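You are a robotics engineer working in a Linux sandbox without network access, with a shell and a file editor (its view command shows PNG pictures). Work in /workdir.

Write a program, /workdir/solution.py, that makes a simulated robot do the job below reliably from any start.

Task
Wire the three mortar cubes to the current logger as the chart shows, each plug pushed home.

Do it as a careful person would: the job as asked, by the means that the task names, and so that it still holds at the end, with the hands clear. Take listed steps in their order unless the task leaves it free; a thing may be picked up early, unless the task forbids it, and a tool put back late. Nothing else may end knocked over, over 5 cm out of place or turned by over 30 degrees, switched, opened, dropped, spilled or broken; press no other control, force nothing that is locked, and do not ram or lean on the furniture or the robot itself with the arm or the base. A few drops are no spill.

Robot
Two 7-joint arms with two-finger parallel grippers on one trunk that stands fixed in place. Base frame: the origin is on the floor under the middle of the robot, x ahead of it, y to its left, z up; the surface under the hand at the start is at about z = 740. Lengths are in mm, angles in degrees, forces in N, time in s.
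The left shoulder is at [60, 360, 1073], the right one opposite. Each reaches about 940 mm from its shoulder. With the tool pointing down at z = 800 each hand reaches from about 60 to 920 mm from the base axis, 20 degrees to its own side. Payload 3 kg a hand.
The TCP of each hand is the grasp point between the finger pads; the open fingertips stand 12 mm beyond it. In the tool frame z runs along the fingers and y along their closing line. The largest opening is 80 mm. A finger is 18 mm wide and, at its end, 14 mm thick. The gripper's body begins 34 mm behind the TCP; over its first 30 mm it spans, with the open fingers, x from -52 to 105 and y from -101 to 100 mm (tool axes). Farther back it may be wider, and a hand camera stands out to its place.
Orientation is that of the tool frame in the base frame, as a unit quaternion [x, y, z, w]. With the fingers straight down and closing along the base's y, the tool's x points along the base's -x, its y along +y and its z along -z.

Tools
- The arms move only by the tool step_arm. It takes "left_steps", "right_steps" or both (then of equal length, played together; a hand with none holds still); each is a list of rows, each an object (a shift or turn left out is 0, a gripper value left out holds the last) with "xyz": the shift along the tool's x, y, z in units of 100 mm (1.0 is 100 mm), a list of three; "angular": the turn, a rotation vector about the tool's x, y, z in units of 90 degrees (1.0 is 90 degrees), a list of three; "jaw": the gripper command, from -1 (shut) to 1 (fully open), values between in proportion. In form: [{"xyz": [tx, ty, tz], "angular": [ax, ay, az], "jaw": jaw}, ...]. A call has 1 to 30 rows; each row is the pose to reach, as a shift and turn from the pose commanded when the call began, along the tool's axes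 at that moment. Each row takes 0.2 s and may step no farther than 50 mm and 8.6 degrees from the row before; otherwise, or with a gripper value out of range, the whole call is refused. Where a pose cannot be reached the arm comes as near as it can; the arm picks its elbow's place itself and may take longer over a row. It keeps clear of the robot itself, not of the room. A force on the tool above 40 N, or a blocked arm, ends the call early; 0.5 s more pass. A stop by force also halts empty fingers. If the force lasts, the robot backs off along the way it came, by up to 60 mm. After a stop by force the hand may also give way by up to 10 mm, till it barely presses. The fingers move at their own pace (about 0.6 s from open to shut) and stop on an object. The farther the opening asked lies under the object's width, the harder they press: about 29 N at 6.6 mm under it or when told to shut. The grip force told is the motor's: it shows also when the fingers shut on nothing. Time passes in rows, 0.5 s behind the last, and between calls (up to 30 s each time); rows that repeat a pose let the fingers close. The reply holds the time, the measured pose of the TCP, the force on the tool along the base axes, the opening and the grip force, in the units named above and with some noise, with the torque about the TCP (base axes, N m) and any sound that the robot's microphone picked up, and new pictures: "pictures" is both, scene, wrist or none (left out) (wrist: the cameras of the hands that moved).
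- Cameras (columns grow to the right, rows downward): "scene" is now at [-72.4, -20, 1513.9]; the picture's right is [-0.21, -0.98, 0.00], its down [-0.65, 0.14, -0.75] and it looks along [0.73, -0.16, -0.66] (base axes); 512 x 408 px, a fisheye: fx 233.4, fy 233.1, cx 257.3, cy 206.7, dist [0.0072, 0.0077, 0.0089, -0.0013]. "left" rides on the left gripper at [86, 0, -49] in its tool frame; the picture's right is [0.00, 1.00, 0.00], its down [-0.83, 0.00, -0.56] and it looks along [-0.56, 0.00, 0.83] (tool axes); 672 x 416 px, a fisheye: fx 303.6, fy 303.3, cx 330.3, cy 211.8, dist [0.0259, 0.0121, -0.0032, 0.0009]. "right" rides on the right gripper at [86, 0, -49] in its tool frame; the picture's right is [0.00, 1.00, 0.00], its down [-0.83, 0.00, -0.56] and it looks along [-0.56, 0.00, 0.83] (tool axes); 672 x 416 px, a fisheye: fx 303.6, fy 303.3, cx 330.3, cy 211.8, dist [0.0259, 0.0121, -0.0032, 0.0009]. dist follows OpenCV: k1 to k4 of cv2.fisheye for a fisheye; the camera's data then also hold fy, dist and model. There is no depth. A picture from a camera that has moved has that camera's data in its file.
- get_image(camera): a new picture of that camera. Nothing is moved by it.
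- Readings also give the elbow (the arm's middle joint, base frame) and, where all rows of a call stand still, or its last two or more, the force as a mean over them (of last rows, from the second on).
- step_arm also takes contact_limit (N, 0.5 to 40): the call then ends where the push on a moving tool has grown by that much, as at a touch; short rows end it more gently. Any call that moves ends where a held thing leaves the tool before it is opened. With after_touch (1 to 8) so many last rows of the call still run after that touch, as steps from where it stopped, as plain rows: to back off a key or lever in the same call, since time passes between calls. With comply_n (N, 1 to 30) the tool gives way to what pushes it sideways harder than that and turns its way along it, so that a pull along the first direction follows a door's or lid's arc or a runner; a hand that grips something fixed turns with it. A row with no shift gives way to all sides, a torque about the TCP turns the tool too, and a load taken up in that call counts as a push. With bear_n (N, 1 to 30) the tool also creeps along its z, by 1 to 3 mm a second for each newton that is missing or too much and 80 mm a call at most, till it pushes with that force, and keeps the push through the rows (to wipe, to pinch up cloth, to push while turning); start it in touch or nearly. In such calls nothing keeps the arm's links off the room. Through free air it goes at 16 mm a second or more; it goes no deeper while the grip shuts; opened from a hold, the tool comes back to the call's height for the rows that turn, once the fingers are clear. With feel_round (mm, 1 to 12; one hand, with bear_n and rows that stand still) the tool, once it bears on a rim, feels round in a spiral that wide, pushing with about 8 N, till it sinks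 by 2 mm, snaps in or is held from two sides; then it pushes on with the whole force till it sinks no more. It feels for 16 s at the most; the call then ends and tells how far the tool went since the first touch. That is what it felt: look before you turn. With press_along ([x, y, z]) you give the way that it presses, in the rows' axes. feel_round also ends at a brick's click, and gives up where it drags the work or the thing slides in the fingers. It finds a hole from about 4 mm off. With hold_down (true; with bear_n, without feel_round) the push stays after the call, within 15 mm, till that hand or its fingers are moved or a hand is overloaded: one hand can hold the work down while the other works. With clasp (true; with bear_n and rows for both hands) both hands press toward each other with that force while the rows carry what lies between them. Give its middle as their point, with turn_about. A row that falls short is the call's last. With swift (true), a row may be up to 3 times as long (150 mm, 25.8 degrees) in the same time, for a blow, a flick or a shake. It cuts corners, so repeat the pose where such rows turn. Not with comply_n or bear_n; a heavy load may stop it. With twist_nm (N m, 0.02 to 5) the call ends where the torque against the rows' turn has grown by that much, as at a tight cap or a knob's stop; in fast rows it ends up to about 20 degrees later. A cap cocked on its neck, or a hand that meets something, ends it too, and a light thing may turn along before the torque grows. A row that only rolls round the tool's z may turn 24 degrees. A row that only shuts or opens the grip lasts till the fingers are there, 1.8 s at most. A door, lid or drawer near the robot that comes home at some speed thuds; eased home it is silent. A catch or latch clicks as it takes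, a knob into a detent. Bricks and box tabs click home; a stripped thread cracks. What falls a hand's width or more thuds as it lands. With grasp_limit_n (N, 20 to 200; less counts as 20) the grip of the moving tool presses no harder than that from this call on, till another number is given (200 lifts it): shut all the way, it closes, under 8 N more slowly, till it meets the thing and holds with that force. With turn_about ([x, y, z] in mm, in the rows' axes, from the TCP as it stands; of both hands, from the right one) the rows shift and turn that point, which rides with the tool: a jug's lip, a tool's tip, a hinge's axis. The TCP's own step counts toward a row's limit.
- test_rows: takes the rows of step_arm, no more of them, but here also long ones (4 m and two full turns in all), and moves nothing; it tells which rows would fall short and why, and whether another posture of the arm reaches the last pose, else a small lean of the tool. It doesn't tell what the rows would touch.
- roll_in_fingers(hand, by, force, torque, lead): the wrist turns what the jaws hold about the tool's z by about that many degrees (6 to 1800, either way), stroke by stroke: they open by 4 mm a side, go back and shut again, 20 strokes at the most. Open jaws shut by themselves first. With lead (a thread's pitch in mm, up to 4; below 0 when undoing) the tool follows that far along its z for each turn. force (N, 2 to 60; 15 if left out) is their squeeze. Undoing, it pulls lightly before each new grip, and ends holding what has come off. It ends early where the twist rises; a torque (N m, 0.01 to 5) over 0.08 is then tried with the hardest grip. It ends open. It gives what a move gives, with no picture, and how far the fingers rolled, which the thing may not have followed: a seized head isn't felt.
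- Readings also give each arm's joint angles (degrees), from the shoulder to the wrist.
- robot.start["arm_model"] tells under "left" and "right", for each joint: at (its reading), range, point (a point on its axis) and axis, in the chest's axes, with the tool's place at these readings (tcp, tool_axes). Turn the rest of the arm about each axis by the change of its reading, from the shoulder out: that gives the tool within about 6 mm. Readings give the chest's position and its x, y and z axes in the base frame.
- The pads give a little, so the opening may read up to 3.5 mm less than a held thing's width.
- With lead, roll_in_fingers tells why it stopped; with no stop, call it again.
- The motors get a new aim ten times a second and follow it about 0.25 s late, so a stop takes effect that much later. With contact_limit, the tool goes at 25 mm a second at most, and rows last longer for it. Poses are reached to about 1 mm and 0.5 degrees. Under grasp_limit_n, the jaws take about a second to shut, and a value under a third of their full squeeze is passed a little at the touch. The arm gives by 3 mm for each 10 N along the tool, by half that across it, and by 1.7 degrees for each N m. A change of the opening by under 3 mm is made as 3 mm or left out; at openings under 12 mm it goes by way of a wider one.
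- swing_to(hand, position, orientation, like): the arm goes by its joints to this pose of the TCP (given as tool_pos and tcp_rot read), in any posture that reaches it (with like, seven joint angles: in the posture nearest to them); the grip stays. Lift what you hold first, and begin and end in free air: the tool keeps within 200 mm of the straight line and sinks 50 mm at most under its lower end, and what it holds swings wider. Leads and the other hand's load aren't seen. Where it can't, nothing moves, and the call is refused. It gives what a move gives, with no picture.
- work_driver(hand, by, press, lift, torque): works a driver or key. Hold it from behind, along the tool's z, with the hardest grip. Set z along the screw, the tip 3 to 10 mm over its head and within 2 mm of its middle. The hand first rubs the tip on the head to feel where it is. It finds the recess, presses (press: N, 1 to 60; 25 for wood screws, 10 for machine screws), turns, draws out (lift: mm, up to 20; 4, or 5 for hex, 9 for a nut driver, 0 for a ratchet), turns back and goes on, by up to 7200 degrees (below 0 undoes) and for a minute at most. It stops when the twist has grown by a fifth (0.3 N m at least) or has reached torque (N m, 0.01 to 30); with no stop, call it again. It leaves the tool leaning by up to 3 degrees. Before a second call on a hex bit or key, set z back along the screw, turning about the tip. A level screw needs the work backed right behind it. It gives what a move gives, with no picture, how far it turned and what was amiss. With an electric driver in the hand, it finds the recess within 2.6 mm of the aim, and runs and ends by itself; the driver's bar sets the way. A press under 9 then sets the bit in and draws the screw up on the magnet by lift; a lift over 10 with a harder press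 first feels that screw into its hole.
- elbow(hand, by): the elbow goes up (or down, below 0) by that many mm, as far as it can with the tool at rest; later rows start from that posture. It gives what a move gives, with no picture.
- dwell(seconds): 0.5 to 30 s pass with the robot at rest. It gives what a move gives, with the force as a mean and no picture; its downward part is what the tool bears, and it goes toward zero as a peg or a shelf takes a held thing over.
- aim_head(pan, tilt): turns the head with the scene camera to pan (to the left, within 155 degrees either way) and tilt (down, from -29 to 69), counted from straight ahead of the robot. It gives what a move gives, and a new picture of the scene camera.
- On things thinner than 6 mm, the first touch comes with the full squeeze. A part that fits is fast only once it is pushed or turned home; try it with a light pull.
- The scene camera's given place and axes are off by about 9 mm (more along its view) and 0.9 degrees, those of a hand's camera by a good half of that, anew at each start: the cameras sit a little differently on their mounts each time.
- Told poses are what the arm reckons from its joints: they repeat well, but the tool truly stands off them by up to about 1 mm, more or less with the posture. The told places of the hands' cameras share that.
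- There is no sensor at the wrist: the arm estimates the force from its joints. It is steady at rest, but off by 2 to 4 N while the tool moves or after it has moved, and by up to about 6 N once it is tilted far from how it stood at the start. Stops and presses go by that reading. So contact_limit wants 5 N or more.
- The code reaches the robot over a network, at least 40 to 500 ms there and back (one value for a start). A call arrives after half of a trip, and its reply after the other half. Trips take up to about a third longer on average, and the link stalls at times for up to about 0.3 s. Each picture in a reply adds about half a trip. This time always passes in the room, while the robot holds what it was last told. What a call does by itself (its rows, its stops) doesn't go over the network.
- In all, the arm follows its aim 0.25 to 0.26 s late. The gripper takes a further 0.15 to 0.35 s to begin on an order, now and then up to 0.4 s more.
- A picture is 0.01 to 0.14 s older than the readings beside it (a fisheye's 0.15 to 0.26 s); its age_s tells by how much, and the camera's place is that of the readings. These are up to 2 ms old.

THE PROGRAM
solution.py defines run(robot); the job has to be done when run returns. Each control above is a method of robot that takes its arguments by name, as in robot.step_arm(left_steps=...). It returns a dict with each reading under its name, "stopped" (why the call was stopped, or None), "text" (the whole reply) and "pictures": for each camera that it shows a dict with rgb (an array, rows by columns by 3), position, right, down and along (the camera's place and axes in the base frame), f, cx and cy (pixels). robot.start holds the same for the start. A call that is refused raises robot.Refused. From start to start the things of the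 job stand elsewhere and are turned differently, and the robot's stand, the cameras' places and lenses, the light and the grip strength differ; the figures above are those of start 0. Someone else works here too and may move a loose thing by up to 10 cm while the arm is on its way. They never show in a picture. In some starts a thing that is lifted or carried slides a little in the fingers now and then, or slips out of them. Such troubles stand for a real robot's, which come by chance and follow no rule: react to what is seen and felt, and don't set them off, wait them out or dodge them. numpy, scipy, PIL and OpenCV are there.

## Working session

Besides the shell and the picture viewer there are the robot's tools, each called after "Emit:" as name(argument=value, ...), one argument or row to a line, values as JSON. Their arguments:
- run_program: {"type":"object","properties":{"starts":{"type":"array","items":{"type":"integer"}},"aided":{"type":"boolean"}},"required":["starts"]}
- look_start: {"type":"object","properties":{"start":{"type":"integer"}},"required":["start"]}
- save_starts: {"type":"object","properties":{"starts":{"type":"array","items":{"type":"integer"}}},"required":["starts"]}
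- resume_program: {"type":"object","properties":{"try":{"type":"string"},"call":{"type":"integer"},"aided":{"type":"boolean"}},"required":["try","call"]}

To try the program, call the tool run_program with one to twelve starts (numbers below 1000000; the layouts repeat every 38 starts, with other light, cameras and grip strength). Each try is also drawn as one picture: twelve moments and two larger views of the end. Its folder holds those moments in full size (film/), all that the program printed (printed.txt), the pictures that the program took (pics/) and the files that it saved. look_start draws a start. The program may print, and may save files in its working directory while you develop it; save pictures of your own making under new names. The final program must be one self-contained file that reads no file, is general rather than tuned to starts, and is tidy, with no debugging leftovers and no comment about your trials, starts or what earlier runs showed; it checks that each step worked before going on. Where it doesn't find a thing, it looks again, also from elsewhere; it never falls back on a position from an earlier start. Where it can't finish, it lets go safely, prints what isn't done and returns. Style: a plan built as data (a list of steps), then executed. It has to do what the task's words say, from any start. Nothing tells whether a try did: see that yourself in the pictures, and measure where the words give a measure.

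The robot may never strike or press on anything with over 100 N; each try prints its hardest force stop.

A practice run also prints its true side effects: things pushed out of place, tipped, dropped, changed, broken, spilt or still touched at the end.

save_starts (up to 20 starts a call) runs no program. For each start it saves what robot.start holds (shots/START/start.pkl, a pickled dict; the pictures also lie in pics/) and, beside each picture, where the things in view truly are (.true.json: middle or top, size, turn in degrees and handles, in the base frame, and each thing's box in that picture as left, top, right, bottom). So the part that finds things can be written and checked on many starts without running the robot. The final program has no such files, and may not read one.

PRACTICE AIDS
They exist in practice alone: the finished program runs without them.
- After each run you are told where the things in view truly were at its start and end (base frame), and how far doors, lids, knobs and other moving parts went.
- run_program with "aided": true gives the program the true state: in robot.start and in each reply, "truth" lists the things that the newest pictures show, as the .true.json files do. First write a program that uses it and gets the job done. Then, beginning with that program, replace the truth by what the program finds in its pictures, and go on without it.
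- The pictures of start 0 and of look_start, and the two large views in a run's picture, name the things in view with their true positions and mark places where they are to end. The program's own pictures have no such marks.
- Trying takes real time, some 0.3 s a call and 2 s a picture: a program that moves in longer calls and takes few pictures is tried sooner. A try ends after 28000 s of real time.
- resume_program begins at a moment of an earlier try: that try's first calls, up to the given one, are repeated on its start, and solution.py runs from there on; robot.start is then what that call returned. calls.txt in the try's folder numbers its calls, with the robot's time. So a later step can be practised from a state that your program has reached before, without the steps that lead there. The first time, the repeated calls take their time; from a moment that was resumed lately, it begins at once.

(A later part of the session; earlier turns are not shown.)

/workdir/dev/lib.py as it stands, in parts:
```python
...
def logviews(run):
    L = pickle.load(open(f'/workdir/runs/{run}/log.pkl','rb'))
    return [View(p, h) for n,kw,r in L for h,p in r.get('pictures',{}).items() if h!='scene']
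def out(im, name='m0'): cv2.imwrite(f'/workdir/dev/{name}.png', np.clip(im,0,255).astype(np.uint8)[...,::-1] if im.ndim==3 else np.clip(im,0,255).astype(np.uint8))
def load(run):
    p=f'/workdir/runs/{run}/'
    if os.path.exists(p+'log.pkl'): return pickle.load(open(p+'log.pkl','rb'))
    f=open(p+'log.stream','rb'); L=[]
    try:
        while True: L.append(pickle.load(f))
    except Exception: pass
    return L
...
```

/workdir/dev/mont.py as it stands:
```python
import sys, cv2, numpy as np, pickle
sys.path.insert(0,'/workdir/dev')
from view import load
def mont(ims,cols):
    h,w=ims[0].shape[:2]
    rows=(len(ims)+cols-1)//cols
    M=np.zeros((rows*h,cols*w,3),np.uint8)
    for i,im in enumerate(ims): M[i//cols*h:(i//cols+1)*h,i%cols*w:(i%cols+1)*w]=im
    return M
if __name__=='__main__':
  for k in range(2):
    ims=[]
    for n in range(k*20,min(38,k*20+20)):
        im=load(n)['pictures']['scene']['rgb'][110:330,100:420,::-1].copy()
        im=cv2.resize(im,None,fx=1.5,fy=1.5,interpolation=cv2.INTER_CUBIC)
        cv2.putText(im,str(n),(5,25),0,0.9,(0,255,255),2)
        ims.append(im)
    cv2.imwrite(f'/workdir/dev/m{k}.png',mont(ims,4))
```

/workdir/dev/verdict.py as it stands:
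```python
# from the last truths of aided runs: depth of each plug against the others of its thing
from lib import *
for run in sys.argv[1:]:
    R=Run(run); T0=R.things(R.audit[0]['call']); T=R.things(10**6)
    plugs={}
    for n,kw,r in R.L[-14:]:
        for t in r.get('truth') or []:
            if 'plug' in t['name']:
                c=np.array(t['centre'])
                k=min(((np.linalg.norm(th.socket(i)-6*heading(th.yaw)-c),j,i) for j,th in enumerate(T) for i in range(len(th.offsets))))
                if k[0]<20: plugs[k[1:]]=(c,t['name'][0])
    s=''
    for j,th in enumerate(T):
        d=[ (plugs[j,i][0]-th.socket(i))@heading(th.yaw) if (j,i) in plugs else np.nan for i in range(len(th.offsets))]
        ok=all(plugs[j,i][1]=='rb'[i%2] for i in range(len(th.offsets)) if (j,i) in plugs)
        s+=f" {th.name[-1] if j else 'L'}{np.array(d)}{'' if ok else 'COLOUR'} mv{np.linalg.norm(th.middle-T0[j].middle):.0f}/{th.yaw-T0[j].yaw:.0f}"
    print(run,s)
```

Emit:
run_program(
  starts=[22,23,24,25,26,27,28,29,30,31,32,33],
  aided=true,
)

```text
start 22: the program ran to its end; ended at 1542 s after 532 calls; force stops 1, the hardest at 40 N; side effects: none; picture: runs/024_start22/film.png
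truly, at the start (base frame, mm): red lead middle [542.0, 378.0, 743.0]; red plug middle [499.0, 190.0, 746.0], turned -7.0 degrees; red plug middle [539.0, 185.0, 746.0], turned 5.0 degrees; black lead middle [510.0, 233.0, 743.0]; black plug middle [551.0, 48.0, 746.0], turned 17.0 degrees; black plug middle [590.0, 60.0, 746.0], turned 17.0 degrees; red lead middle [624.0, 254.0, 743.0]; red plug middle [675.0, 68.0, 746.0], turned 19.0 degrees; red plug middle [713.0, 81.0, 746.0], turned 22.0 degrees; black lead middle [528.0, -284.0, 742.0]; black plug middle [481.0, -96.0, 746.0], turned 9.0 degrees; black plug middle [520.0, -90.0, 746.0], turned 9.0 degrees; red lead middle [632.0, -204.0, 744.0]; red plug middle [558.0, -26.0, 746.0], turned 16.0 degrees; red plug middle [596.0, -14.0, 746.0], turned 10.0 degrees; black lead middle [627.0, -207.0, 743.0]
truly, at the end (base frame, mm): red lead middle [600.0, 223.0, 756.0]; red plug middle [755.0, 41.0, 780.0], turned -91.0 degrees; red plug middle [755.0, 392.0, 800.0], turned 90.0 degrees; black lead middle [588.0, 175.0, 755.0]; black plug middle [755.0, -3.0, 780.0], turned -136.0 degrees; black plug middle [755.0, 348.0, 800.0], turned 99.0 degrees; red lead middle [612.0, 161.0, 754.0]; red plug middle [755.0, -53.0, 780.0], turned -99.0 degrees; red plug middle [755.0, 267.0, 800.0], turned -94.0 degrees; black lead middle [598.0, 32.0, 758.0]; black plug middle [754.0, 223.0, 800.0], turned -84.0 degrees; black plug middle [755.0, -97.0, 780.0], turned 85.0 degrees; red lead middle [615.0, -32.0, 757.0]; red plug middle [755.0, -176.0, 800.0], turned -90.0 degrees; red plug middle [755.0, 135.0, 780.0], turned 88.0 degrees; black lead middle [591.0, -50.0, 759.0]
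all six leads are plugged home

start 23: the program ran to its end; ended at 3201 s after 1197 calls; force stops 1, the hardest at 40 N; side effects: lg plug5a is still touched; picture: runs/024_start23/film.png
truly, at the start (base frame, mm): red lead middle [558.0, 353.0, 742.0]; red plug middle [554.0, 160.0, 746.0], turned 5.0 degrees; red plug middle [594.0, 163.0, 746.0], turned 92.0 degrees; black lead middle [626.0, 274.0, 742.0]; black plug middle [585.0, 86.0, 746.0], turned 0.0 degrees; black plug middle [625.0, 84.0, 746.0], turned -2.0 degrees; red lead middle [714.0, 333.0, 742.0]; red plug middle [685.0, 149.0, 746.0], turned -14.0 degrees; red plug middle [723.0, 138.0, 746.0], turned -14.0 degrees; black lead middle [439.0, -248.0, 650.0]; black plug middle [524.0, -143.0, 746.0], turned 139.0 degrees; black plug middle [561.0, -187.0, 746.0], turned 128.0 degrees; red lead middle [714.0, -137.0, 742.0]; red plug middle [712.0, 57.0, 746.0], turned -5.0 degrees; red plug middle [752.0, 53.0, 746.0], turned -5.0 degrees; black lead middle [563.0, -184.0, 742.0]
truly, at the end (base frame, mm): red lead middle [654.0, 206.0, 761.0]; red plug middle [804.0, 38.0, 780.0], turned -88.0 degrees; red plug middle [799.0, 412.0, 800.0], turned -85.0 degrees; black lead middle [673.0, 172.0, 764.0]; black plug middle [805.0, -5.0, 780.0], turned 88.0 degrees; black plug middle [803.0, 368.0, 800.0], turned -85.0 degrees; red lead middle [655.0, 111.0, 758.0]; red plug middle [805.0, -56.0, 780.0], turned 96.0 degrees; red plug middle [805.0, 271.0, 800.0], turned 93.0 degrees; black lead middle [661.0, 19.0, 761.0]; black plug middle [805.0, 89.0, 780.0], turned 89.0 degrees; black plug middle [777.0, -172.0, 800.0], turned 48.0 degrees; red lead middle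 [690.0, -101.0, 800.0]; red plug middle [731.0, -318.0, 893.0], turned 166.0 degrees; red plug middle [805.0, 133.0, 780.0], turned -90.0 degrees; black lead middle [637.0, 71.0, 755.0]
ERROR RuntimeError('time cap')

start 24: the program ran to its end; ended at 2539 s after 1042 calls; force stops 1, the hardest at 40 N; side effects: none; picture: runs/024_start24/film.png
truly, at the start (base frame, mm): red lead middle [444.0, 343.0, 742.0]; red plug middle [417.0, 152.0, 746.0], turned -2.0 degrees; red plug middle [457.0, 150.0, 746.0], turned -2.0 degrees; black lead middle [532.0, 368.0, 742.0]; black plug middle [529.0, 175.0, 746.0], turned 5.0 degrees; black plug middle [569.0, 178.0, 746.0], turned 5.0 degrees; red lead middle [603.0, 243.0, 742.0]; red plug middle [580.0, 51.0, 746.0], turned -1.0 degrees; red plug middle [620.0, 50.0, 746.0], turned -1.0 degrees; black lead middle [536.0, -146.0, 745.0]; black plug middle [475.0, 31.0, 746.0], turned 11.0 degrees; black plug middle [514.0, 39.0, 746.0], turned 9.0 degrees; red lead middle [454.0, -244.0, 743.0]; red plug middle [508.0, -59.0, 746.0], turned -20.0 degrees; red plug middle [545.0, -73.0, 746.0], turned -20.0 degrees; black lead middle [499.0, -231.0, 743.0]
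truly, at the end (base frame, mm): red lead middle [550.0, 207.0, 762.0]; red plug middle [697.0, -3.0, 780.0], turned -87.0 degrees; red plug middle [705.0, 412.0, 800.0], turned -90.0 degrees; black lead middle [549.0, 185.0, 760.0]; black plug middle [699.0, -47.0, 780.0], turned 132.0 degrees; black plug middle [705.0, 368.0, 800.0], turned 93.0 degrees; red lead middle [540.0, 52.0, 759.0]; red plug middle [701.0, -96.0, 780.0], turned 100.0 degrees; red plug middle [692.0, 232.0, 800.0], turned -76.0 degrees; black lead middle [563.0, -18.0, 763.0]; black plug middle [702.0, 189.0, 800.0], turned -76.0 degrees; black plug middle [703.0, -140.0, 780.0], turned -88.0 degrees; red lead middle [529.0, -56.0, 757.0]; red plug middle [693.0, 91.0, 780.0], turned -86.0 degrees; red plug middle [702.0, -196.0, 800.0], turned -105.0 degrees; black lead middle [586.0, -39.0, 761.0]
not done: set cube C back (no success)

start 25: the program ran to its end; ended at 1683 s after 616 calls; force stops 0; side effects: none; picture: runs/024_start25/film.png
truly, at the start (base frame, mm): red lead middle [615.0, 288.0, 743.0]; red plug middle [519.0, 119.0, 746.0], turned -24.0 degrees; red plug middle [557.0, 104.0, 746.0], turned -22.0 degrees; black lead middle [662.0, 255.0, 743.0]; black plug middle [605.0, 77.0, 746.0], turned -27.0 degrees; black plug middle [644.0, 60.0, 746.0], turned -7.0 degrees; red lead middle [760.0, 231.0, 742.0]; red plug middle [705.0, 56.0, 746.0], turned -25.0 degrees; red plug middle [742.0, 39.0, 746.0], turned -29.0 degrees; black lead middle [516.0, -202.0, 742.0]; black plug middle [520.0, -9.0, 746.0], turned -7.0 degrees; black plug middle [560.0, -14.0, 746.0], turned -7.0 degrees; red lead middle [571.0, -286.0, 742.0]; red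 plug middle [597.0, -95.0, 746.0], turned -13.0 degrees; red plug middle [636.0, -104.0, 746.0], turned -13.0 degrees; black lead middle [734.0, -284.0, 742.0]
truly, at the end (base frame, mm): red lead middle [648.0, 212.0, 763.0]; red plug middle [804.0, 34.0, 780.0], turned -101.0 degrees; red plug middle [805.0, 398.0, 800.0], turned 92.0 degrees; black lead middle [661.0, 199.0, 775.0]; black plug middle [805.0, -10.0, 780.0], turned -85.0 degrees; black plug middle [805.0, 355.0, 800.0], turned -92.0 degrees; red lead middle [676.0, 160.0, 771.0]; red plug middle [805.0, -60.0, 780.0], turned -90.0 degrees; red plug middle [805.0, 266.0, 800.0], turned 90.0 degrees; black lead middle [639.0, 36.0, 758.0]; black plug middle [805.0, 222.0, 800.0], turned -68.0 degrees; black plug middle [805.0, -104.0, 780.0], turned 81.0 degrees; red lead middle [641.0, -33.0, 758.0]; red plug middle [805.0, 128.0, 780.0], turned -85.0 degrees; red plug middle [805.0, -197.0, 800.0], turned 18.0 degrees; black lead middle [706.0, -49.0, 754.0]
all six leads are plugged home

start 26: the program ran to its end; ended at 2865 s after 1013 calls; force stops 0; side effects: none; picture: runs/024_start26/film.png
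truly, at the start (base frame, mm): red lead middle [338.0, 155.0, 646.0]; red plug middle [426.0, 61.0, 746.0], turned 45.0 degrees; red plug middle [451.0, 89.0, 746.0], turned 54.0 degrees; black lead middle [543.0, 233.0, 743.0]; black plug middle [516.0, 35.0, 746.0], turned -2.0 degrees; black plug middle [559.0, 49.0, 746.0], turned 5.0 degrees; red lead middle [599.0, 215.0, 743.0]; red plug middle [584.0, 26.0, 746.0], turned -3.0 degrees; red plug middle [625.0, 19.0, 746.0], turned 4.0 degrees; black lead middle [404.0, -250.0, 742.0]; black plug middle [434.0, -59.0, 746.0], turned -15.0 degrees; black plug middle [473.0, -70.0, 746.0], turned -15.0 degrees; red lead middle [461.0, -335.0, 742.0]; red plug middle [516.0, -150.0, 746.0], turned -22.0 degrees; red plug middle [553.0, -165.0, 746.0], turned -22.0 degrees; black lead middle [595.0, -257.0, 742.0]
truly, at the end (base frame, mm): red lead middle [534.0, 181.0, 758.0]; red plug middle [687.0, 0.0, 780.0], turned 81.0 degrees; red plug middle [698.0, 354.0, 800.0], turned 96.0 degrees; black lead middle [569.0, 150.0, 758.0]; black plug middle [679.0, -43.0, 780.0], turned -123.0 degrees; black plug middle [703.0, 310.0, 800.0], turned 96.0 degrees; red lead middle [615.0, 127.0, 764.0]; red plug middle [671.0, -93.0, 780.0], turned -100.0 degrees; red plug middle [703.0, 211.0, 800.0], turned 85.0 degrees; black lead middle [523.0, 32.0, 783.0]; black plug middle [698.0, 167.0, 800.0], turned 85.0 degrees; black plug middle [664.0, -136.0, 780.0], turned -100.0 degrees; red lead middle [576.0, -46.0, 762.0]; red plug middle [696.0, -255.0, 800.0], turned -103.0 degrees; red plug middle [702.0, 93.0, 780.0], turned 81.0 degrees; black lead middle [516.0, 151.0, 758.0]
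not done: plug a black lead into cube C (a plug was not where it had been seen)

start 27: the program ran to its end; ended at 1739 s after 617 calls; force stops 0; side effects: none; picture: runs/024_start27/film.png
truly, at the start (base frame, mm): red lead middle [555.0, 382.0, 742.0]; red plug middle [501.0, 198.0, 746.0], turned -11.0 degrees; red plug middle [540.0, 188.0, 746.0], turned -8.0 degrees; black lead middle [620.0, 231.0, 744.0]; black plug middle [520.0, 65.0, 746.0], turned -21.0 degrees; black plug middle [556.0, 49.0, 746.0], turned -21.0 degrees; red lead middle [611.0, 255.0, 742.0]; red plug middle [604.0, 62.0, 746.0], turned -88.0 degrees; red plug middle [644.0, 67.0, 746.0], turned -10.0 degrees; black lead middle [480.0, -217.0, 742.0]; black plug middle [455.0, -25.0, 746.0], turned 2.0 degrees; black plug middle [495.0, -24.0, 746.0], turned 2.0 degrees; red lead middle [618.0, -242.0, 742.0]; red plug middle [553.0, -60.0, 746.0], turned 14.0 degrees; red plug middle [591.0, -51.0, 746.0], turned 14.0 degrees; black lead middle [718.0, -298.0, 742.0]
truly, at the end (base frame, mm): red lead middle [589.0, 221.0, 758.0]; red plug middle [754.0, 42.0, 780.0], turned 100.0 degrees; red plug middle [745.0, 412.0, 800.0], turned 102.0 degrees; black lead middle [680.0, 223.0, 768.0]; black plug middle [754.0, -2.0, 780.0], turned -90.0 degrees; black plug middle [752.0, 368.0, 800.0], turned -81.0 degrees; red lead middle [613.0, 120.0, 756.0]; red plug middle [755.0, 274.0, 800.0], turned -92.0 degrees; red plug middle [753.0, -52.0, 780.0], turned -101.0 degrees; black lead middle [586.0, 61.0, 757.0]; black plug middle [755.0, 230.0, 800.0], turned -81.0 degrees; black plug middle [754.0, -96.0, 780.0], turned -69.0 degrees; red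 lead middle [592.0, -37.0, 755.0]; red plug middle [755.0, 136.0, 780.0], turned -81.0 degrees; red plug middle [755.0, -205.0, 800.0], turned -79.0 degrees; black lead middle [590.0, -75.0, 755.0]
all six leads are plugged home

start 28: the program ran to its end; ended at 1676 s after 627 calls; force stops 1, the hardest at 40 N; side effects: none; picture: runs/024_start28/film.png
truly, at the start (base frame, mm): red lead middle [484.0, 288.0, 742.0]; red plug middle [469.0, 95.0, 746.0], turned 2.0 degrees; red plug middle [509.0, 96.0, 746.0], turned 2.0 degrees; black lead middle [581.0, 295.0, 742.0]; black plug middle [542.0, 106.0, 746.0], turned -5.0 degrees; black plug middle [582.0, 102.0, 746.0], turned -5.0 degrees; red lead middle [666.0, 236.0, 742.0]; red plug middle [638.0, 45.0, 746.0], turned -2.0 degrees; red plug middle [678.0, 43.0, 746.0], turned -2.0 degrees; black lead middle [520.0, -272.0, 742.0]; black plug middle [486.0, -82.0, 746.0], turned 5.0 degrees; black plug middle [526.0, -79.0, 746.0], turned 5.0 degrees; red lead middle [632.0, -195.0, 742.0]; red plug middle [554.0, -14.0, 746.0], turned 20.0 degrees; red plug middle [595.0, -11.0, 746.0], turned 5.0 degrees; black lead middle [686.0, -242.0, 743.0]
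truly, at the end (base frame, mm): red lead middle [593.0, 213.0, 758.0]; red plug middle [755.0, 42.0, 780.0], turned 104.0 degrees; red plug middle [755.0, 401.0, 800.0], turned 98.0 degrees; black lead middle [611.0, 176.0, 761.0]; black plug middle [755.0, -2.0, 780.0], turned 98.0 degrees; black plug middle [754.0, 357.0, 800.0], turned 91.0 degrees; red lead middle [600.0, 116.0, 759.0]; red plug middle [755.0, -52.0, 780.0], turned -105.0 degrees; red plug middle [755.0, 268.0, 800.0], turned 122.0 degrees; black lead middle [587.0, -72.0, 758.0]; black plug middle [755.0, 92.0, 780.0], turned -74.0 degrees; black plug middle [755.0, -237.0, 800.0], turned -9.0 degrees; red lead middle [609.0, -34.0, 759.0]; red plug middle [755.0, 136.0, 780.0], turned 127.0 degrees; red plug middle [755.0, -193.0, 800.0], turned 105.0 degrees; black lead middle [595.0, 100.0, 756.0]
all six leads are plugged home

start 29: the program ran to its end; ended at 1410 s after 497 calls; force stops 1, the hardest at 40 N; side effects: none; picture: runs/024_start29/film.png
truly, at the start (base frame, mm): red lead middle [519.0, 284.0, 742.0]; red plug middle [526.0, 91.0, 746.0], turned 8.0 degrees; red plug middle [565.0, 96.0, 746.0], turned 8.0 degrees; black lead middle [619.0, 302.0, 742.0]; black plug middle [605.0, 104.0, 746.0], turned 0.0 degrees; black plug middle [648.0, 117.0, 746.0], turned 1.0 degrees; red lead middle [673.0, 346.0, 742.0]; red plug middle [676.0, 153.0, 746.0], turned 6.0 degrees; red plug middle [716.0, 157.0, 746.0], turned 8.0 degrees; black lead middle [563.0, -224.0, 743.0]; black plug middle [510.0, -34.0, 746.0], turned -58.0 degrees; black plug middle [546.0, -36.0, 746.0], turned -51.0 degrees; red lead middle [525.0, -150.0, 742.0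]; red plug middle [601.0, 31.0, 746.0], turned -27.0 degrees; red plug middle [633.0, 6.0, 746.0], turned -28.0 degrees; black lead middle [666.0, -264.0, 742.0]
truly, at the end (base frame, mm): red lead middle [636.0, 110.0, 758.0]; red plug middle [805.0, -52.0, 780.0], turned 95.0 degrees; red plug middle [805.0, 267.0, 800.0], turned -92.0 degrees; black lead middle [641.0, 178.0, 756.0]; black plug middle [805.0, -2.0, 780.0], turned -92.0 degrees; black plug middle [802.0, 342.0, 800.0], turned 143.0 degrees; red lead middle [641.0, 216.0, 756.0]; red plug middle [804.0, 42.0, 780.0], turned 105.0 degrees; red plug middle [804.0, 386.0, 800.0], turned 92.0 degrees; black lead middle [690.0, 32.0, 769.0]; black plug middle [805.0, 222.0, 800.0], turned -90.0 degrees; black plug middle [805.0, -96.0, 780.0], turned 96.0 degrees; red lead middle [641.0, -46.0, 755.0]; red plug middle [805.0, 136.0, 780.0], turned -88.0 degrees; red plug middle [805.0, -195.0, 800.0], turned -86.0 degrees; black lead middle [656.0, -42.0, 760.0]
all six leads are plugged home

start 30: the program ran to its end; ended at 1433 s after 548 calls; force stops 0; side effects: none; picture: runs/024_start30/film.png
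truly, at the start (base frame, mm): red lead middle [526.0, 251.0, 745.0]; red plug middle [442.0, 70.0, 746.0], turned -15.0 degrees; red plug middle [484.0, 69.0, 746.0], turned -105.0 degrees; black lead middle [538.0, 168.0, 743.0]; black plug middle [490.0, -14.0, 746.0], turned -10.0 degrees; black plug middle [529.0, -30.0, 746.0], turned -5.0 degrees; red lead middle [514.0, 200.0, 744.0]; red plug middle [572.0, 19.0, 746.0], turned -60.0 degrees; red plug middle [613.0, 30.0, 746.0], turned -5.0 degrees; black lead middle [494.0, -408.0, 743.0]; black plug middle [449.0, -221.0, 746.0], turned 7.0 degrees; black plug middle [489.0, -215.0, 746.0], turned 3.0 degrees; red lead middle [526.0, -391.0, 743.0]; red plug middle [518.0, -197.0, 746.0], turned 1.0 degrees; red plug middle [558.0, -201.0, 746.0], turned 8.0 degrees; black lead middle [594.0, -297.0, 742.0]
truly, at the end (base frame, mm): red lead middle [585.0, 123.0, 761.0]; red plug middle [705.0, -53.0, 780.0], turned 85.0 degrees; red plug middle [694.0, 293.0, 800.0], turned -77.0 degrees; black lead middle [627.0, 97.0, 772.0]; black plug middle [705.0, -96.0, 780.0], turned 93.0 degrees; black plug middle [702.0, 250.0, 800.0], turned -79.0 degrees; red lead middle [608.0, 78.0, 758.0]; red plug middle [705.0, -147.0, 780.0], turned -93.0 degrees; red plug middle [705.0, 167.0, 800.0], turned 97.0 degrees; black lead middle [538.0, -64.0, 760.0]; black plug middle [705.0, 123.0, 800.0], turned 86.0 degrees; black plug middle [705.0, -191.0, 780.0], turned -89.0 degrees; red lead middle [537.0, -92.0, 754.0]; red plug middle [705.0, 41.0, 780.0], turned 61.0 degrees; red plug middle [705.0, -258.0, 800.0], turned -109.0 degrees; black lead middle [554.0, -144.0, 763.0]
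all six leads are plugged home

start 31: the program ran to its end; ended at 1356 s after 522 calls; force stops 0; side effects: none; picture: runs/024_start31/film.png
truly, at the start (base frame, mm): red lead middle [257.0, 222.0, 683.0]; red plug middle [336.0, 79.0, 746.0], turned -144.0 degrees; red plug middle [366.0, 103.0, 746.0], turned -136.0 degrees; black lead middle [485.0, 338.0, 742.0]; black plug middle [466.0, 146.0, 746.0], turned 3.0 degrees; black plug middle [506.0, 146.0, 746.0], turned 11.0 degrees; red lead middle [496.0, 196.0, 742.0]; red plug middle [473.0, 2.0, 746.0], turned 20.0 degrees; red plug middle [511.0, 15.0, 746.0], turned 20.0 degrees; black lead middle [383.0, -231.0, 743.0]; black plug middle [338.0, -43.0, 746.0], turned 7.0 degrees; black plug middle [378.0, -37.0, 746.0], turned 9.0 degrees; red lead middle [366.0, -356.0, 743.0]; red plug middle [420.0, -170.0, 746.0], turned -109.0 degrees; red plug middle [456.0, -186.0, 746.0], turned -30.0 degrees; black lead middle [473.0, -244.0, 743.0]
truly, at the end (base frame, mm): red lead middle [442.0, 177.0, 754.0]; red plug middle [605.0, 4.0, 780.0], turned -91.0 degrees; red plug middle [605.0, 342.0, 800.0], turned -90.0 degrees; black lead middle [530.0, 161.0, 769.0]; black plug middle [605.0, -40.0, 780.0], turned -93.0 degrees; black plug middle [605.0, 298.0, 800.0], turned -90.0 degrees; red lead middle [516.0, 105.0, 767.0]; red plug middle [605.0, -90.0, 780.0], turned 92.0 degrees; red plug middle [605.0, 217.0, 800.0], turned 96.0 degrees; black lead middle [449.0, -22.0, 758.0]; black plug middle [605.0, 173.0, 800.0], turned 72.0 degrees; black plug middle [605.0, -134.0, 780.0], turned -81.0 degrees; red lead middle [436.0, -67.0, 755.0]; red plug middle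 [605.0, 98.0, 780.0], turned 89.0 degrees; red plug middle [605.0, -215.0, 800.0], turned 87.0 degrees; black lead middle [488.0, -142.0, 762.0]
all six leads are plugged home

start 32: the program ran to its end; ended at 1483 s after 558 calls; force stops 0; side effects: none; picture: runs/024_start32/film.png
truly, at the start (base frame, mm): red lead middle [394.0, 353.0, 742.0]; red plug middle [389.0, 160.0, 746.0], turned 5.0 degrees; red plug middle [429.0, 163.0, 746.0], turned 43.0 degrees; black lead middle [453.0, 232.0, 742.0]; black plug middle [424.0, 41.0, 746.0], turned 22.0 degrees; black plug middle [462.0, 54.0, 746.0], turned 21.0 degrees; red lead middle [539.0, 263.0, 742.0]; red plug middle [540.0, 70.0, 746.0], turned 6.0 degrees; red plug middle [580.0, 74.0, 746.0], turned 6.0 degrees; black lead middle [475.0, -322.0, 744.0]; black plug middle [440.0, -129.0, 746.0], turned -1.0 degrees; black plug middle [477.0, -134.0, 746.0], turned -81.0 degrees; red lead middle [444.0, -228.0, 743.0]; red plug middle [417.0, -37.0, 746.0], turned 2.0 degrees; red plug middle [456.0, -35.0, 746.0], turned 1.0 degrees; black lead middle [465.0, -284.0, 745.0]
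truly, at the end (base frame, mm): red lead middle [513.0, 246.0, 767.0]; red plug middle [655.0, 46.0, 780.0], turned 40.0 degrees; red plug middle [655.0, 410.0, 800.0], turned 91.0 degrees; black lead middle [514.0, 194.0, 759.0]; black plug middle [655.0, 2.0, 780.0], turned 94.0 degrees; black plug middle [655.0, 366.0, 800.0], turned 90.0 degrees; red lead middle [554.0, 188.0, 764.0]; red plug middle [655.0, -48.0, 780.0], turned 111.0 degrees; red plug middle [654.0, 256.0, 800.0], turned -118.0 degrees; black lead middle [485.0, 44.0, 754.0]; black plug middle [651.0, 212.0, 800.0], turned -90.0 degrees; black plug middle [655.0, -92.0, 780.0], turned -69.0 degrees; red lead middle [486.0, -30.0, 759.0]; red plug middle [655.0, 140.0, 780.0], turned 89.0 degrees; red plug middle [655.0, -187.0, 800.0], turned -77.0 degrees; black lead middle [497.0, -102.0, 755.0]
all six leads are plugged home

start 33: the program ran to its end; ended at 1364 s after 526 calls; force stops 1, the hardest at 40 N; side effects: none; picture: runs/024_start33/film.png
truly, at the start (base frame, mm): red lead middle [446.0, 319.0, 742.0]; red plug middle [431.0, 127.0, 746.0], turned 1.0 degrees; red plug middle [471.0, 128.0, 746.0], turned 6.0 degrees; black lead middle [495.0, 290.0, 743.0]; black plug middle [507.0, 98.0, 746.0], turned 3.0 degrees; black plug middle [548.0, 104.0, 746.0], turned 12.0 degrees; red lead middle [561.0, 258.0, 742.0]; red plug middle [593.0, 67.0, 746.0], turned 16.0 degrees; red plug middle [632.0, 78.0, 746.0], turned 16.0 degrees; black lead middle [468.0, -211.0, 744.0]; black plug middle [417.0, -20.0, 746.0], turned -2.0 degrees; black plug middle [461.0, -23.0, 746.0], turned -84.0 degrees; red lead middle [446.0, -167.0, 743.0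]; red plug middle [502.0, 16.0, 746.0], turned -21.0 degrees; red plug middle [541.0, 2.0, 746.0], turned -22.0 degrees; black lead middle [499.0, -268.0, 743.0]
truly, at the end (base frame, mm): red lead middle [564.0, 265.0, 760.0]; red plug middle [705.0, 41.0, 780.0], turned 117.0 degrees; red plug middle [708.0, 489.0, 800.0], turned 87.0 degrees; black lead middle [568.0, 212.0, 759.0]; black plug middle [704.0, -3.0, 780.0], turned -124.0 degrees; black plug middle [705.0, 445.0, 800.0], turned 87.0 degrees; red lead middle [542.0, 134.0, 755.0]; red plug middle [704.0, -53.0, 780.0], turned 99.0 degrees; red plug middle [702.0, 263.0, 800.0], turned 99.0 degrees; black lead middle [575.0, 42.0, 763.0]; black plug middle [703.0, 219.0, 800.0], turned 69.0 degrees; black plug middle [704.0, -97.0, 780.0], turned 130.0 degrees; red lead middle [547.0, -10.0, 760.0]; red plug middle [705.0, 135.0, 780.0], turned 89.0 degrees; red plug middle [705.0, -195.0, 800.0], turned -77.0 degrees; black lead middle [543.0, -89.0, 756.0]
all six leads are plugged home
```

```bash
cd /workdir/dev; python3 sum.py 024_start23 | cut -c1-190
```

```text
== 024_start23
37s c16 b11>C1 (554,-191,32) plug/r 0.47 h6/-3 F14 S2 L!
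118s c47 b10>L1 (514,-133,26) plug/l 0.0 h-3/1 F18! S17 r
210s c74 r4>C0 (752,43,84) rake/l 0.04
243s c88 r4>C0 (681,44,100) rake/l 0.04
275s c102 r4>C0 (638,43,108) cable/r 0.62 <a cable could not be pinched>
318s c118 r4>C0 (639,42,109) cable/r 0.55 <a cable could not be pinched>
361s c134 r4>C0 (639,43,112) cable/r 0.55 <a cable could not be pinched>
404s c150 r4>C0 (639,44,113) plug/r 3.48 touch11.5 w22.3 <a plug could not be taken>
436s c164 r4>C0 (640,43,114) cable/r 1.09 <a cable could not be pinched>
475s c181 r4>C0 (640,44,111) cable/r 0.62 <a cable could not be pinched>
514s c198 r2>L4 (688,157,-106) plug/l 0.0 lay
570s c218 r2>L4 (692,71,-58) plug/r 0.0 h-3/5 F7 r <a plug has come out of its socket>
673s c253 r2>L4 (782,-70,-38) rake/r 0.2
706s c267 r2>L4 (722,-82,-62) rake/r 0.04
738s c281 r2>L4 (695,-92,-78) plug/r 3.37 h3/-1 F15! S3
814s c307 r3>B0 (738,139,-106) rake/l 0.04.
850s c322 r3>B0 (651,132,-110) plug/l 0.06 h0/-0 F17 S15 L! r
931s c352 r5>L0 (626,43,118) plug/l 3.44 touch11.4 w21.8 <a plug could not be taken>
970s c367 r5>L0 (626,43,118) cable/r 2.62 lay... <a cable was caught>
1030s c392 r5>L0 (627,43,118) move/l 3.3 touch9.8 w22.1 <a plug could not be taken>
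1061s c406 r5>L0 (626,43,118) plug/l 3.7 touch10.7 w17.4 <a plug could not be taken>
1100s c421 r5>L0 (626,43,118) move/l 3.56 <stopped in row 10 (left hand): the for>
1130s c434 r5>L0 (623,43,129) move/l 0.79 lay
1183s c454 r5>L0 (667,73,132) plug/l 0.03 h0/-0 F12 S3 L!
1271s c486 b8>L5 (643,-35,73) cable/r 0.0 lay
1326s c506 b8>L5 (670,-104,76) plug/r 0.0 h-2/0 F13 S6 L!
1401s c535 b9>B1 (624,-21,56) plug/l 0.34. h-6/4 F10!
1474s c559 b6>A1 (615,97,-98) cable/l 1.23 lay
1534s c579 b6>A1 (620,210,-32) plug/l 0.38 h2/-2 F16 S44 r S5! r
1651s c622 b7>L3 (577,97,-98) <a plug was not where it had been seen>
1672s c631 b7>L3 (577,97,-98) UNSEEN seek cable/l 0.62 lay
1734s c651 b7>L3 (619,97,-104) move/l 0.66 lay
1796s c672 b7>L3 (672,53,-77) plug/l 0.4 h2/-1 F12 S3 L!
1871s c701 r0>A0 (638,174,-79) cable/l 0.18 lay
1929s c721 r0>A0 (558,251,-69) move/l 0.51 lay
1984s c741 r0>A0 (607,242,-106) plug/l 0.46 h8/-3 F6 lay r r
2084s c777 r0>A0 (698,353,20) plug/l 0.0 h6/-3 F18 r S9! r
2170s c810 r1>L2 (567,230,-112) plug/l 0.0 h-2/0 F11 S6!
2255s c838 r4>C0 (699,173,137) rake/l 0.04
2287s c852 r4>C0 (667,173,118) move/l 0.0 lay
2344s c873 r4>C0 (637,51,114) plug/r 0.06 lay r <cube C was not where it had been seen>
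2420s c899 r4>C0 (716,-231,-2) plug/r 0.0 lay r <cube C was not where it had been seen>
2484s c925 r4>C0 (708,-322,42) plug/r 0.38 lay r <cube C was not where it had been seen>
2549s c951 r4>C0 (647,-282,40) plug/r 0.47 lay r <cube C was not where it had been seen>
2614s c977 r4>C0 (709,-323,51) plug/r 0.4 lay r <cube C was not where it had been seen>
2680s c1003 r4>C0 (646,-285,39) plug/r 0.47 lay r <cube C was not where it had been seen>
2751s c1029 r4>C0 (711,-322,49) plug/r 0.42 lay r <cube C was not where it had been seen>
2818s c1055 r4>C0 (645,-285,38) plug/r 0.47 lay r <cube C was not where it had been seen>
2887s c1081 r4>C0 (710,-321,44) plug/r 0.39 lay r <cube C was not where it had been seen>
2954s c1107 r4>C0 (666,-263,38) plug/r 0.46 lay r <cube C was not where it had been seen>
3025s c1133 r4>C0 (708,-321,44) plug/r 0.39 lay r <cube C was not where it had been seen>
3092s c1159 r4>C0 (644,-284,38) plug/r 0.48 lay r <cube C was not where it had been seen>
3161s c1185 r4>C0 (709,-322,46) plug/r 0.44
```

```bash
cd /workdir/dev; python3 sum.py 024_start26 | cut -c1-170; python3 verdict.py $(cd ../runs; ls -d 024_*)
```

```text
== 024_start26
38s c16 r3>A0 (444,94,-36) plug/l 0.0 h2/-1 F66! S10 r
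136s c45 r2>L2 (413,54,-46) plug/r 0.0 h-3/1 F17! S11 r
219s c73 r5>L4 (586,34,-94) cable/l 0.12 lay
277s c93 r5>L4 (525,-18,-90) plug/l 0.0 h9/-3 F7 S40! r
370s c126 r4>B0 (632,19,-120) rake/l 0.04
405s c140 r4>B0 (562,10,-138) move/l 0.61 lay
461s c160 r4>B0 (537,-46,-172) plug/l 0.0 h-8/10 <a plug has turned in the fingers> lay
542s c186 r4>B0 (611,212,-8) cable/l 0.0 lay
597s c206 r4>B0 (603,97,34) plug/l 0.04 h-2/-0 F22! S0
682s c235 b9>L1 (570,-72,78) rake/l 0.04
720s c252 b9>L1 (542,-74,94) plug/r 0.0 h-3/1 F18! S1
794s c278 b8>C1 (612,-75,109) rake/r 0.58
828s c292 b8>C1 (597,-66,106) rake/l 0.45
868s c309 b8>C1 (576,-58,110) plug/r 0.48 h26/-20 <a plug has turned in the fingers> lay
948s c335 b8>C1 (680,-230,-115) rake/r 1.46
984s c349 b8>C1 (646,-173,-55) rake/r 0.04.
1020s c364 b8>C1 (571,-163,-80) rake/l 0.04
1060s c381 b8>C1 (544,-166,-92) cable/l 0.18 lay... <a cable was caught>
1125s c406 b8>C1 (548,-166,-80) cable/r 1.42 lay
1190s c426 b7>A1 (561,64,-124) plug/l 0.04 h4/-5 F11 r S3 L! r
1291s c462 b6>L3 (517,36,-87) plug/l 0.06 h-3/1 F19!
1365s c485 r1>C0 (513,-136,74) plug/r 0.35 h-36/20 <a plug has turned in the fingers> lay
1437s c510 r1>C0 (612,-231,-8) plug/r 0.0 h-36/17 <a plug has turned in the fingers> lay
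1519s c537 r1>C0 (592,-272,-4) plug/r 0.06 h-36/17 F5 r <a plug has come out of its socket>
1612s c567 r1>C0 (647,-225,-16) plug/r 0.5 h-9/3 F13 S2 L!
1686s c596 r0>L0 (673,-240,-11) <a plug was not where it had been seen>
1710s c605 r0>L0 (673,-240,-11) UNSEEN seek cable/r 2.22 lay.
1804s c630 r0>L0 (291,69,104) UNSEEN seek cable/r 0.43 lay... <a cable was caught>
1867s c654 r0>L0 (670,-246,33) <a plug was not where it had been seen>
1895s c663 r0>L0 (670,-246,33) UNSEEN seek cable/r 0.49 lay
1955s c683 r0>L0 (580,-205,78) rake/r 0.04
1986s c697 r0>L0 (542,-199,102) plug/r 0.0 h0/-0 F15 S8!
2074s c727 b10>L5 (433,-97,38) plug/r 0.0 h6/-7 <a plug has turned in the fingers> lay
2150s c752 b10>L5 (607,-166,2) plug/r 0.0 h-2/0 F15 S5!
2222s c780 b11>B1 (396,-54,72) plug/r 0.0 h-2/-1 F17!
2293s c802 b8>C1 (519,93,-46) cable/l 0.8 lay... <a cable was caught>
2368s c828 b8>C1 (517,95,-46) <a plug was not where it had been seen>
2391s c837 b8>C1 (517,95,-46) UNSEEN seek cable/l 2.28 lay
2469s c860 b8>C1 (285,-248,-106) UNSEEN seek cable/r 0.12 lay
2538s c885 b8>C1 (485,72,50) UNSEEN seek cable/l 0.06 lay.
2602s c908 b8>C1 (686,-60,-10) <a plug was not where it had been seen>
2616s c914 b8>C1 (686,-60,-10) <a plug was not where it had been seen>
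2630s c920 b8>C1 (674,-163,-8) <a plug was not where it had been seen>
2643s c926 b8>C1 (674,-163,-8) <a plug was not where it had been seen>
2657s c932 b8>C1 (675,-126,-8) <a plug was not where it had been seen>
2673s c939 b8>C1 (671,-135,-9) <a plug lies where it cannot be taken>
2691s c946 b8>C1 (669,-136,-9) plug/r 0.06 <a plug was not where it had been seen>
2719s c956 b8>C1 (669,-135,-10) <a plug lies where it cannot be taken>
2737s c963 b8>C1 (669,-136,-10) plug/r 0.06 <a plug was not where it had been seen>
2763s c973 b8>C1 (669,-135,-10) rake/l 1.22.
2811s c992 b8>C1 (670,-135,-10) plug/r 0.06 <a plug was not where it had been seen> r r r r
024_start22  L[-5.9  nan -5.7 -5.6 -5.5 -5.4] mv9/-1 A[-6.5 -6.8] mv57/5 B[-6.9 -7.9] mv2/0 C[-1.3  nan] mv42/-6
024_start23  L[-5.6 -5.7 -6.9 -6.  -6.2  nan] mv14/-2 A[-7.3 -7.1] mv51/-4 B[-5.6  nan] mv15/-3 C[nan nan] mv9/45
024_start24  L[-5.9  nan -5.8 -5.6 -5.7 -5.5] mv46/2 A[-8.  -7.6] mv9/-7 B[-7.6 -7.6] mv40/19 C[-9.2  nan] mv21/-24
024_start25  L[-5.8  nan -6.9 -5.9 -5.9 -5.9] mv17/5 A[-6.8 -6.9] mv39/-0 B[-7.2 -7.2] mv5/-1 C[-5.7  nan] mv52/6
024_start26  L[-6.3  nan -6.2 -7.2 -7.1 -7.1] mv16/-3 A[-8.1 -7.4] mv59/-8 B[-7.2 -8.5] mv3/0 C[-6.4  nan] mv5/1
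024_start27  L[-6.1  nan -6.7 -6.5 -7.3 -6.1] mv1/-0 A[-6.4 -6.3] mv48/-1 B[-5.9 -6.2] mv23/-1 C[-8.1  nan] mv8/4
024_start28  L[-3.3 -3.3 -3.3 -3.4 -3.4  nan] mv29/6 A[-6.3 -7.5] mv21/1 B[-7. nan] mv29/6 C[-7.7 -7.9] mv2/-0
024_start29  L[-4.   nan -5.1 -4.2 -4.2 -4.3] mv14/3 A[-6.  -6.2] mv41/-3 B[-6.6 -6.6] mv2/0 C[-3.9  nan] mv19/11
024_start30  L[-5.4  nan -5.2 -5.1 -5.  -4.9] mv32/-10 A[-7.2 -7.1] mv33/3 B[-7.9 -7.8] mv2/0 C[-6.7  nan] mv28/-13
024_start31  L[-5.9  nan -5.8 -5.7 -5.7 -5.6] mv9/-2 A[-6.6 -6.5] mv23/-5 B[-6.6 -6.6] mv1/0 C[-7.5  nan] mv40/5
024_start32  L[-4.   nan -4.1 -4.1 -4.1 -4.1] mv4/-0 A[-6.  -5.7] mv30/-8 B[-6.2 -6.9] mv25/-1 C[-7.7  nan] mv44/10
024_start33  L[-5.4  nan -4.9 -5.6 -5.3 -5.1] mv1/-0 A[-4.8 -5.3] mv103/-30 B[-6.7 -7.4] mv7/1 C[-8.3  nan] mv56/11
```

```bash
cd /workdir/dev; awk '/call 873$/{c=1} c{print; n++} n>24{exit}' ../runs/024_start23/notes.txt | cut -c1-170; python3 - <<'EOF'
from lib import *
L=load('024_start23'); last=None
for i,(n,kw,r) in enumerate(L):
    for t in r.get('truth',[]):
        if 'cube' in t['name'] and t['centre'][1]<-100:
            k=(t['centre'],t.get('yaw'))
            if last is None or np.linalg.norm(np.subtract(k[0],last[0]))>3 or abs(k[1]-last[1])>3: print(i+1,t['name'],k); last=k
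pics=[i+1 for i,(n,kw,r) in enumerate(L) if r.get('pictures') and 873<i<900]; print(pics)
print({t['name'] for n,kw,r in L[:40] for t in r.get('truth',[])})
EOF
python3 scanview.py 024_start23 118 899
```

```text
plug red 4 [637.2  51.1] 114 seen True -> cube C 0 t 2343.7 call 873
 inspect 0.88 off [0.7 4.4 0. ] 3.0
 choice plug right cost 0.24 trouble 0.06 tilt 10.0 yaw 118 along -10
 hover 0.84 [-0.4  3.7  0. ] -3.0
 touch 0.5 rise 0.0 opening 22.0 width 10.4
 lined up set() [0. 0. 0.] 5.0 w 10.4 F [-2.4  2.  -0.4] side True
 lay down [ 706.8 -242.9  745.5] 5 0.09
  label cube C 0.74 49.0 was 5.0
 refound cube C [ 803.  -235.8  800. ] 49.0 moved [-3.3 -7.9  0. ] looks 1 set()
SETBACK cube C was not where it had been seen call 895
plug red 4 [ 716.3 -231.1] -2 seen True -> cube C 0 t 2420.5 call 899
 inspect 0.95 off [ 0.6 -0.   0. ] 0.5
 choice plug right cost 0.05 trouble 0.0 tilt 10.0 yaw -2 along -4
 hover 0.97 [-0.9  0.4  0. ] -0.5
 touch 0.5 rise 0.0 opening 22.0 width 10.2
 lined up set() [0. 0. 0.] 49.0 w 10.2 F [-0.7  1.7 -1.6] side True
 lay down [ 706.8 -322.9  745.5] 49 0.21
  label cube C 0.74 50.0 was 49.0
 refound cube C [ 802.9 -235.1  800. ] 50.0 moved [-0.1  0.8  0. ] looks 1 set()
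SETBACK cube C was not where it had been seen call 921
plug red 4 [ 708.3 -321.7] 42 seen True -> cube C 0 t 2483.6 call 925
 inspect 0.94 off [0.  1.3 0. ] -1.5
 choice plug right cost 0.48 trouble 0.38 tilt 10.0 yaw 40 along -4
 hover 0.98 [-0.6  0.7  0. ] 0.0
 touch 3.8 rise 3.8 opening 17.0 width 10.2
[875, 877, 884, 886, 895, 899]
{'red lead', 'red plug', 'black plug', 'black lead'}
```

View /workdir/dev/m0.png

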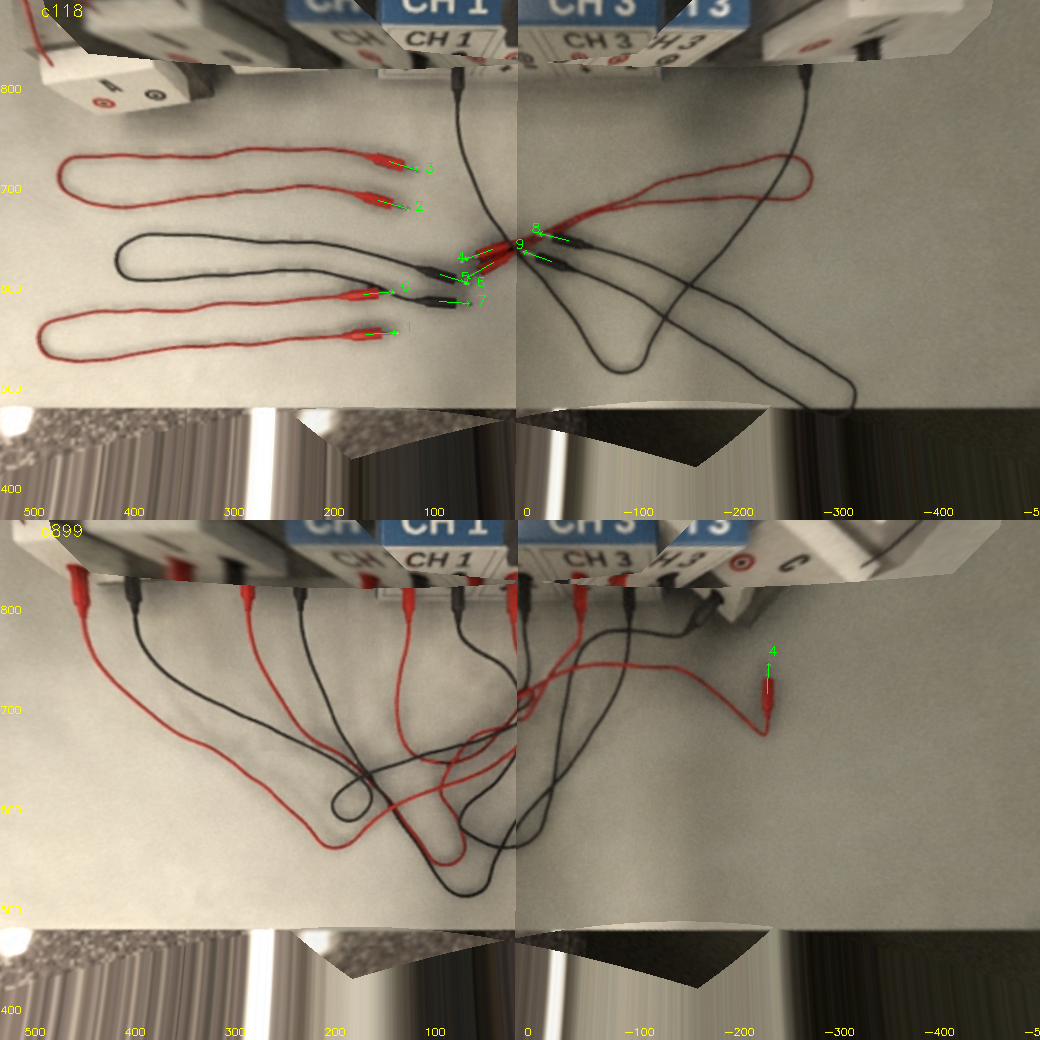

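```bash
cd /workdir/dev; grep -h "draw out" ../runs/024_start23/notes.txt | head -6; echo; cat ../runs/02[34]_*/notes.txt | grep "draw out" | awk '{print int($7+0.5)}' | sort -n | uniq -c | tr '\n' ';'; echo; grep -n "refound the logger\|not shown" ../runs/024_start26/notes.txt | cut -c1-150; grep "cube A" ../runs/024_start33/notes.txt | cut -c1-140; grep things ../runs/024_start33/notes.txt; python3 scanview.py 024_start26 381 802
```

```text
 draw out 110 touch 0.3 width 6.2
 draw out 102 touch 0.5 width 6.2
 draw out 102 touch 0.6 width 6.2
 draw out 118 touch 0.6 width 4.9
 draw out 110 touch 0.6 width 4.8
 draw out 78 touch 10.9 width 2.0

      6 0;      4 1;     40 2;     23 3;      2 4;      4 5;      3 6;
31: refound the logger [693.3 -37.9 780. ] -7.3 moved [0.4 0.  0. ] looks 1 {0, 1, 2, 3, 4, 5}
48: refound the logger [710.8 -45.1 780. ] 0.1 moved [-8.9 -2.9  0. ] looks 1 {0, 1, 2, 3, 4, 5}
354: refound the logger [689.6 -22.5 780. ] -9.2 moved [-18.6  22.    0. ] looks 1 {0, 1, 2, 3, 4, 5}
links [('cube A', '2'), ('cube B', '3'), ('cube C', '1')]
plug black 6 [547.5 112.6] -79 seen True -> cube A 1 t 495.2 call 203
plug black 6 [613.4 300.7] 41 seen True -> cube A 1 t 565.8 call 228
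  label cube A 0.74 33.3 was 27.1
 refound cube A [705. 385. 800.] 33.3 moved [11.7 -0.3  0. ] looks 1 {0}
  check cube A 1 [15.7] 0.99 2 home False call 250
  label cube A 0.73 34.0 was 33.3
 refound cube A [705.1 387.4 800. ] 34.0 moved [-8.3 -3.1  0. ] looks 1 {0}
plug red 0 [472. 137.] -84 seen True -> cube A 0 t 877.3 call 346
  label cube A 0.74 29.0 was 34.0
 refound cube A [703.8 397.3 800. ] 29.0 moved [-0.7 10.7  0. ] looks 1 set()
  check cube A 0 [0.7] -0.61 4 home False call 376
  check cube A 1 [2.6] 0.99 4 home True call 376
 not shown cube A
  label cube A 0.74 28.7 was 29.0
 refound cube A [703. 397. 800.] 28.7 moved [-0.8 -0.3  0. ] looks 1 {0}
plug red 0 [569. 362.] 12 seen True -> cube A 0 t 973.2 call 382
  label cube A 0.73 8.7 was 28.7
 refound cube A [704.3 446.8 800. ] 8.7 moved [-27.2  33.3   0. ] looks 1 set()
  check cube A 0 [6.3] 0.75 1 home False call 408
  check cube A 1 [-0.3] 0.79 1 home True call 408
  label cube A 0.76 -3.3 was 8.7
 refound cube A [712.6 466.9 800. ] -3.3 moved [-5.1 18.   0. ] looks 1 set()
  label cube A 0.77 -3.3 was -3.3
 refound cube A [711.7 468.5 800. ] -3.3 moved [-0.9  1.6  0. ] looks 1 set()
  check cube A 0 [-0.6] 0.83 1 home True call 515
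  check cube A 1 [-0.3] 0.76 1 home True call 515
things [(([710. ,  20.4, 780. ]), -0.1), (([672.3, 373.7, 800. ]), 26.9), (([703.4, 246.6, 800. ]), 0.7), (([ 660.1, -196.3,  800. ]), -12.1)]
```

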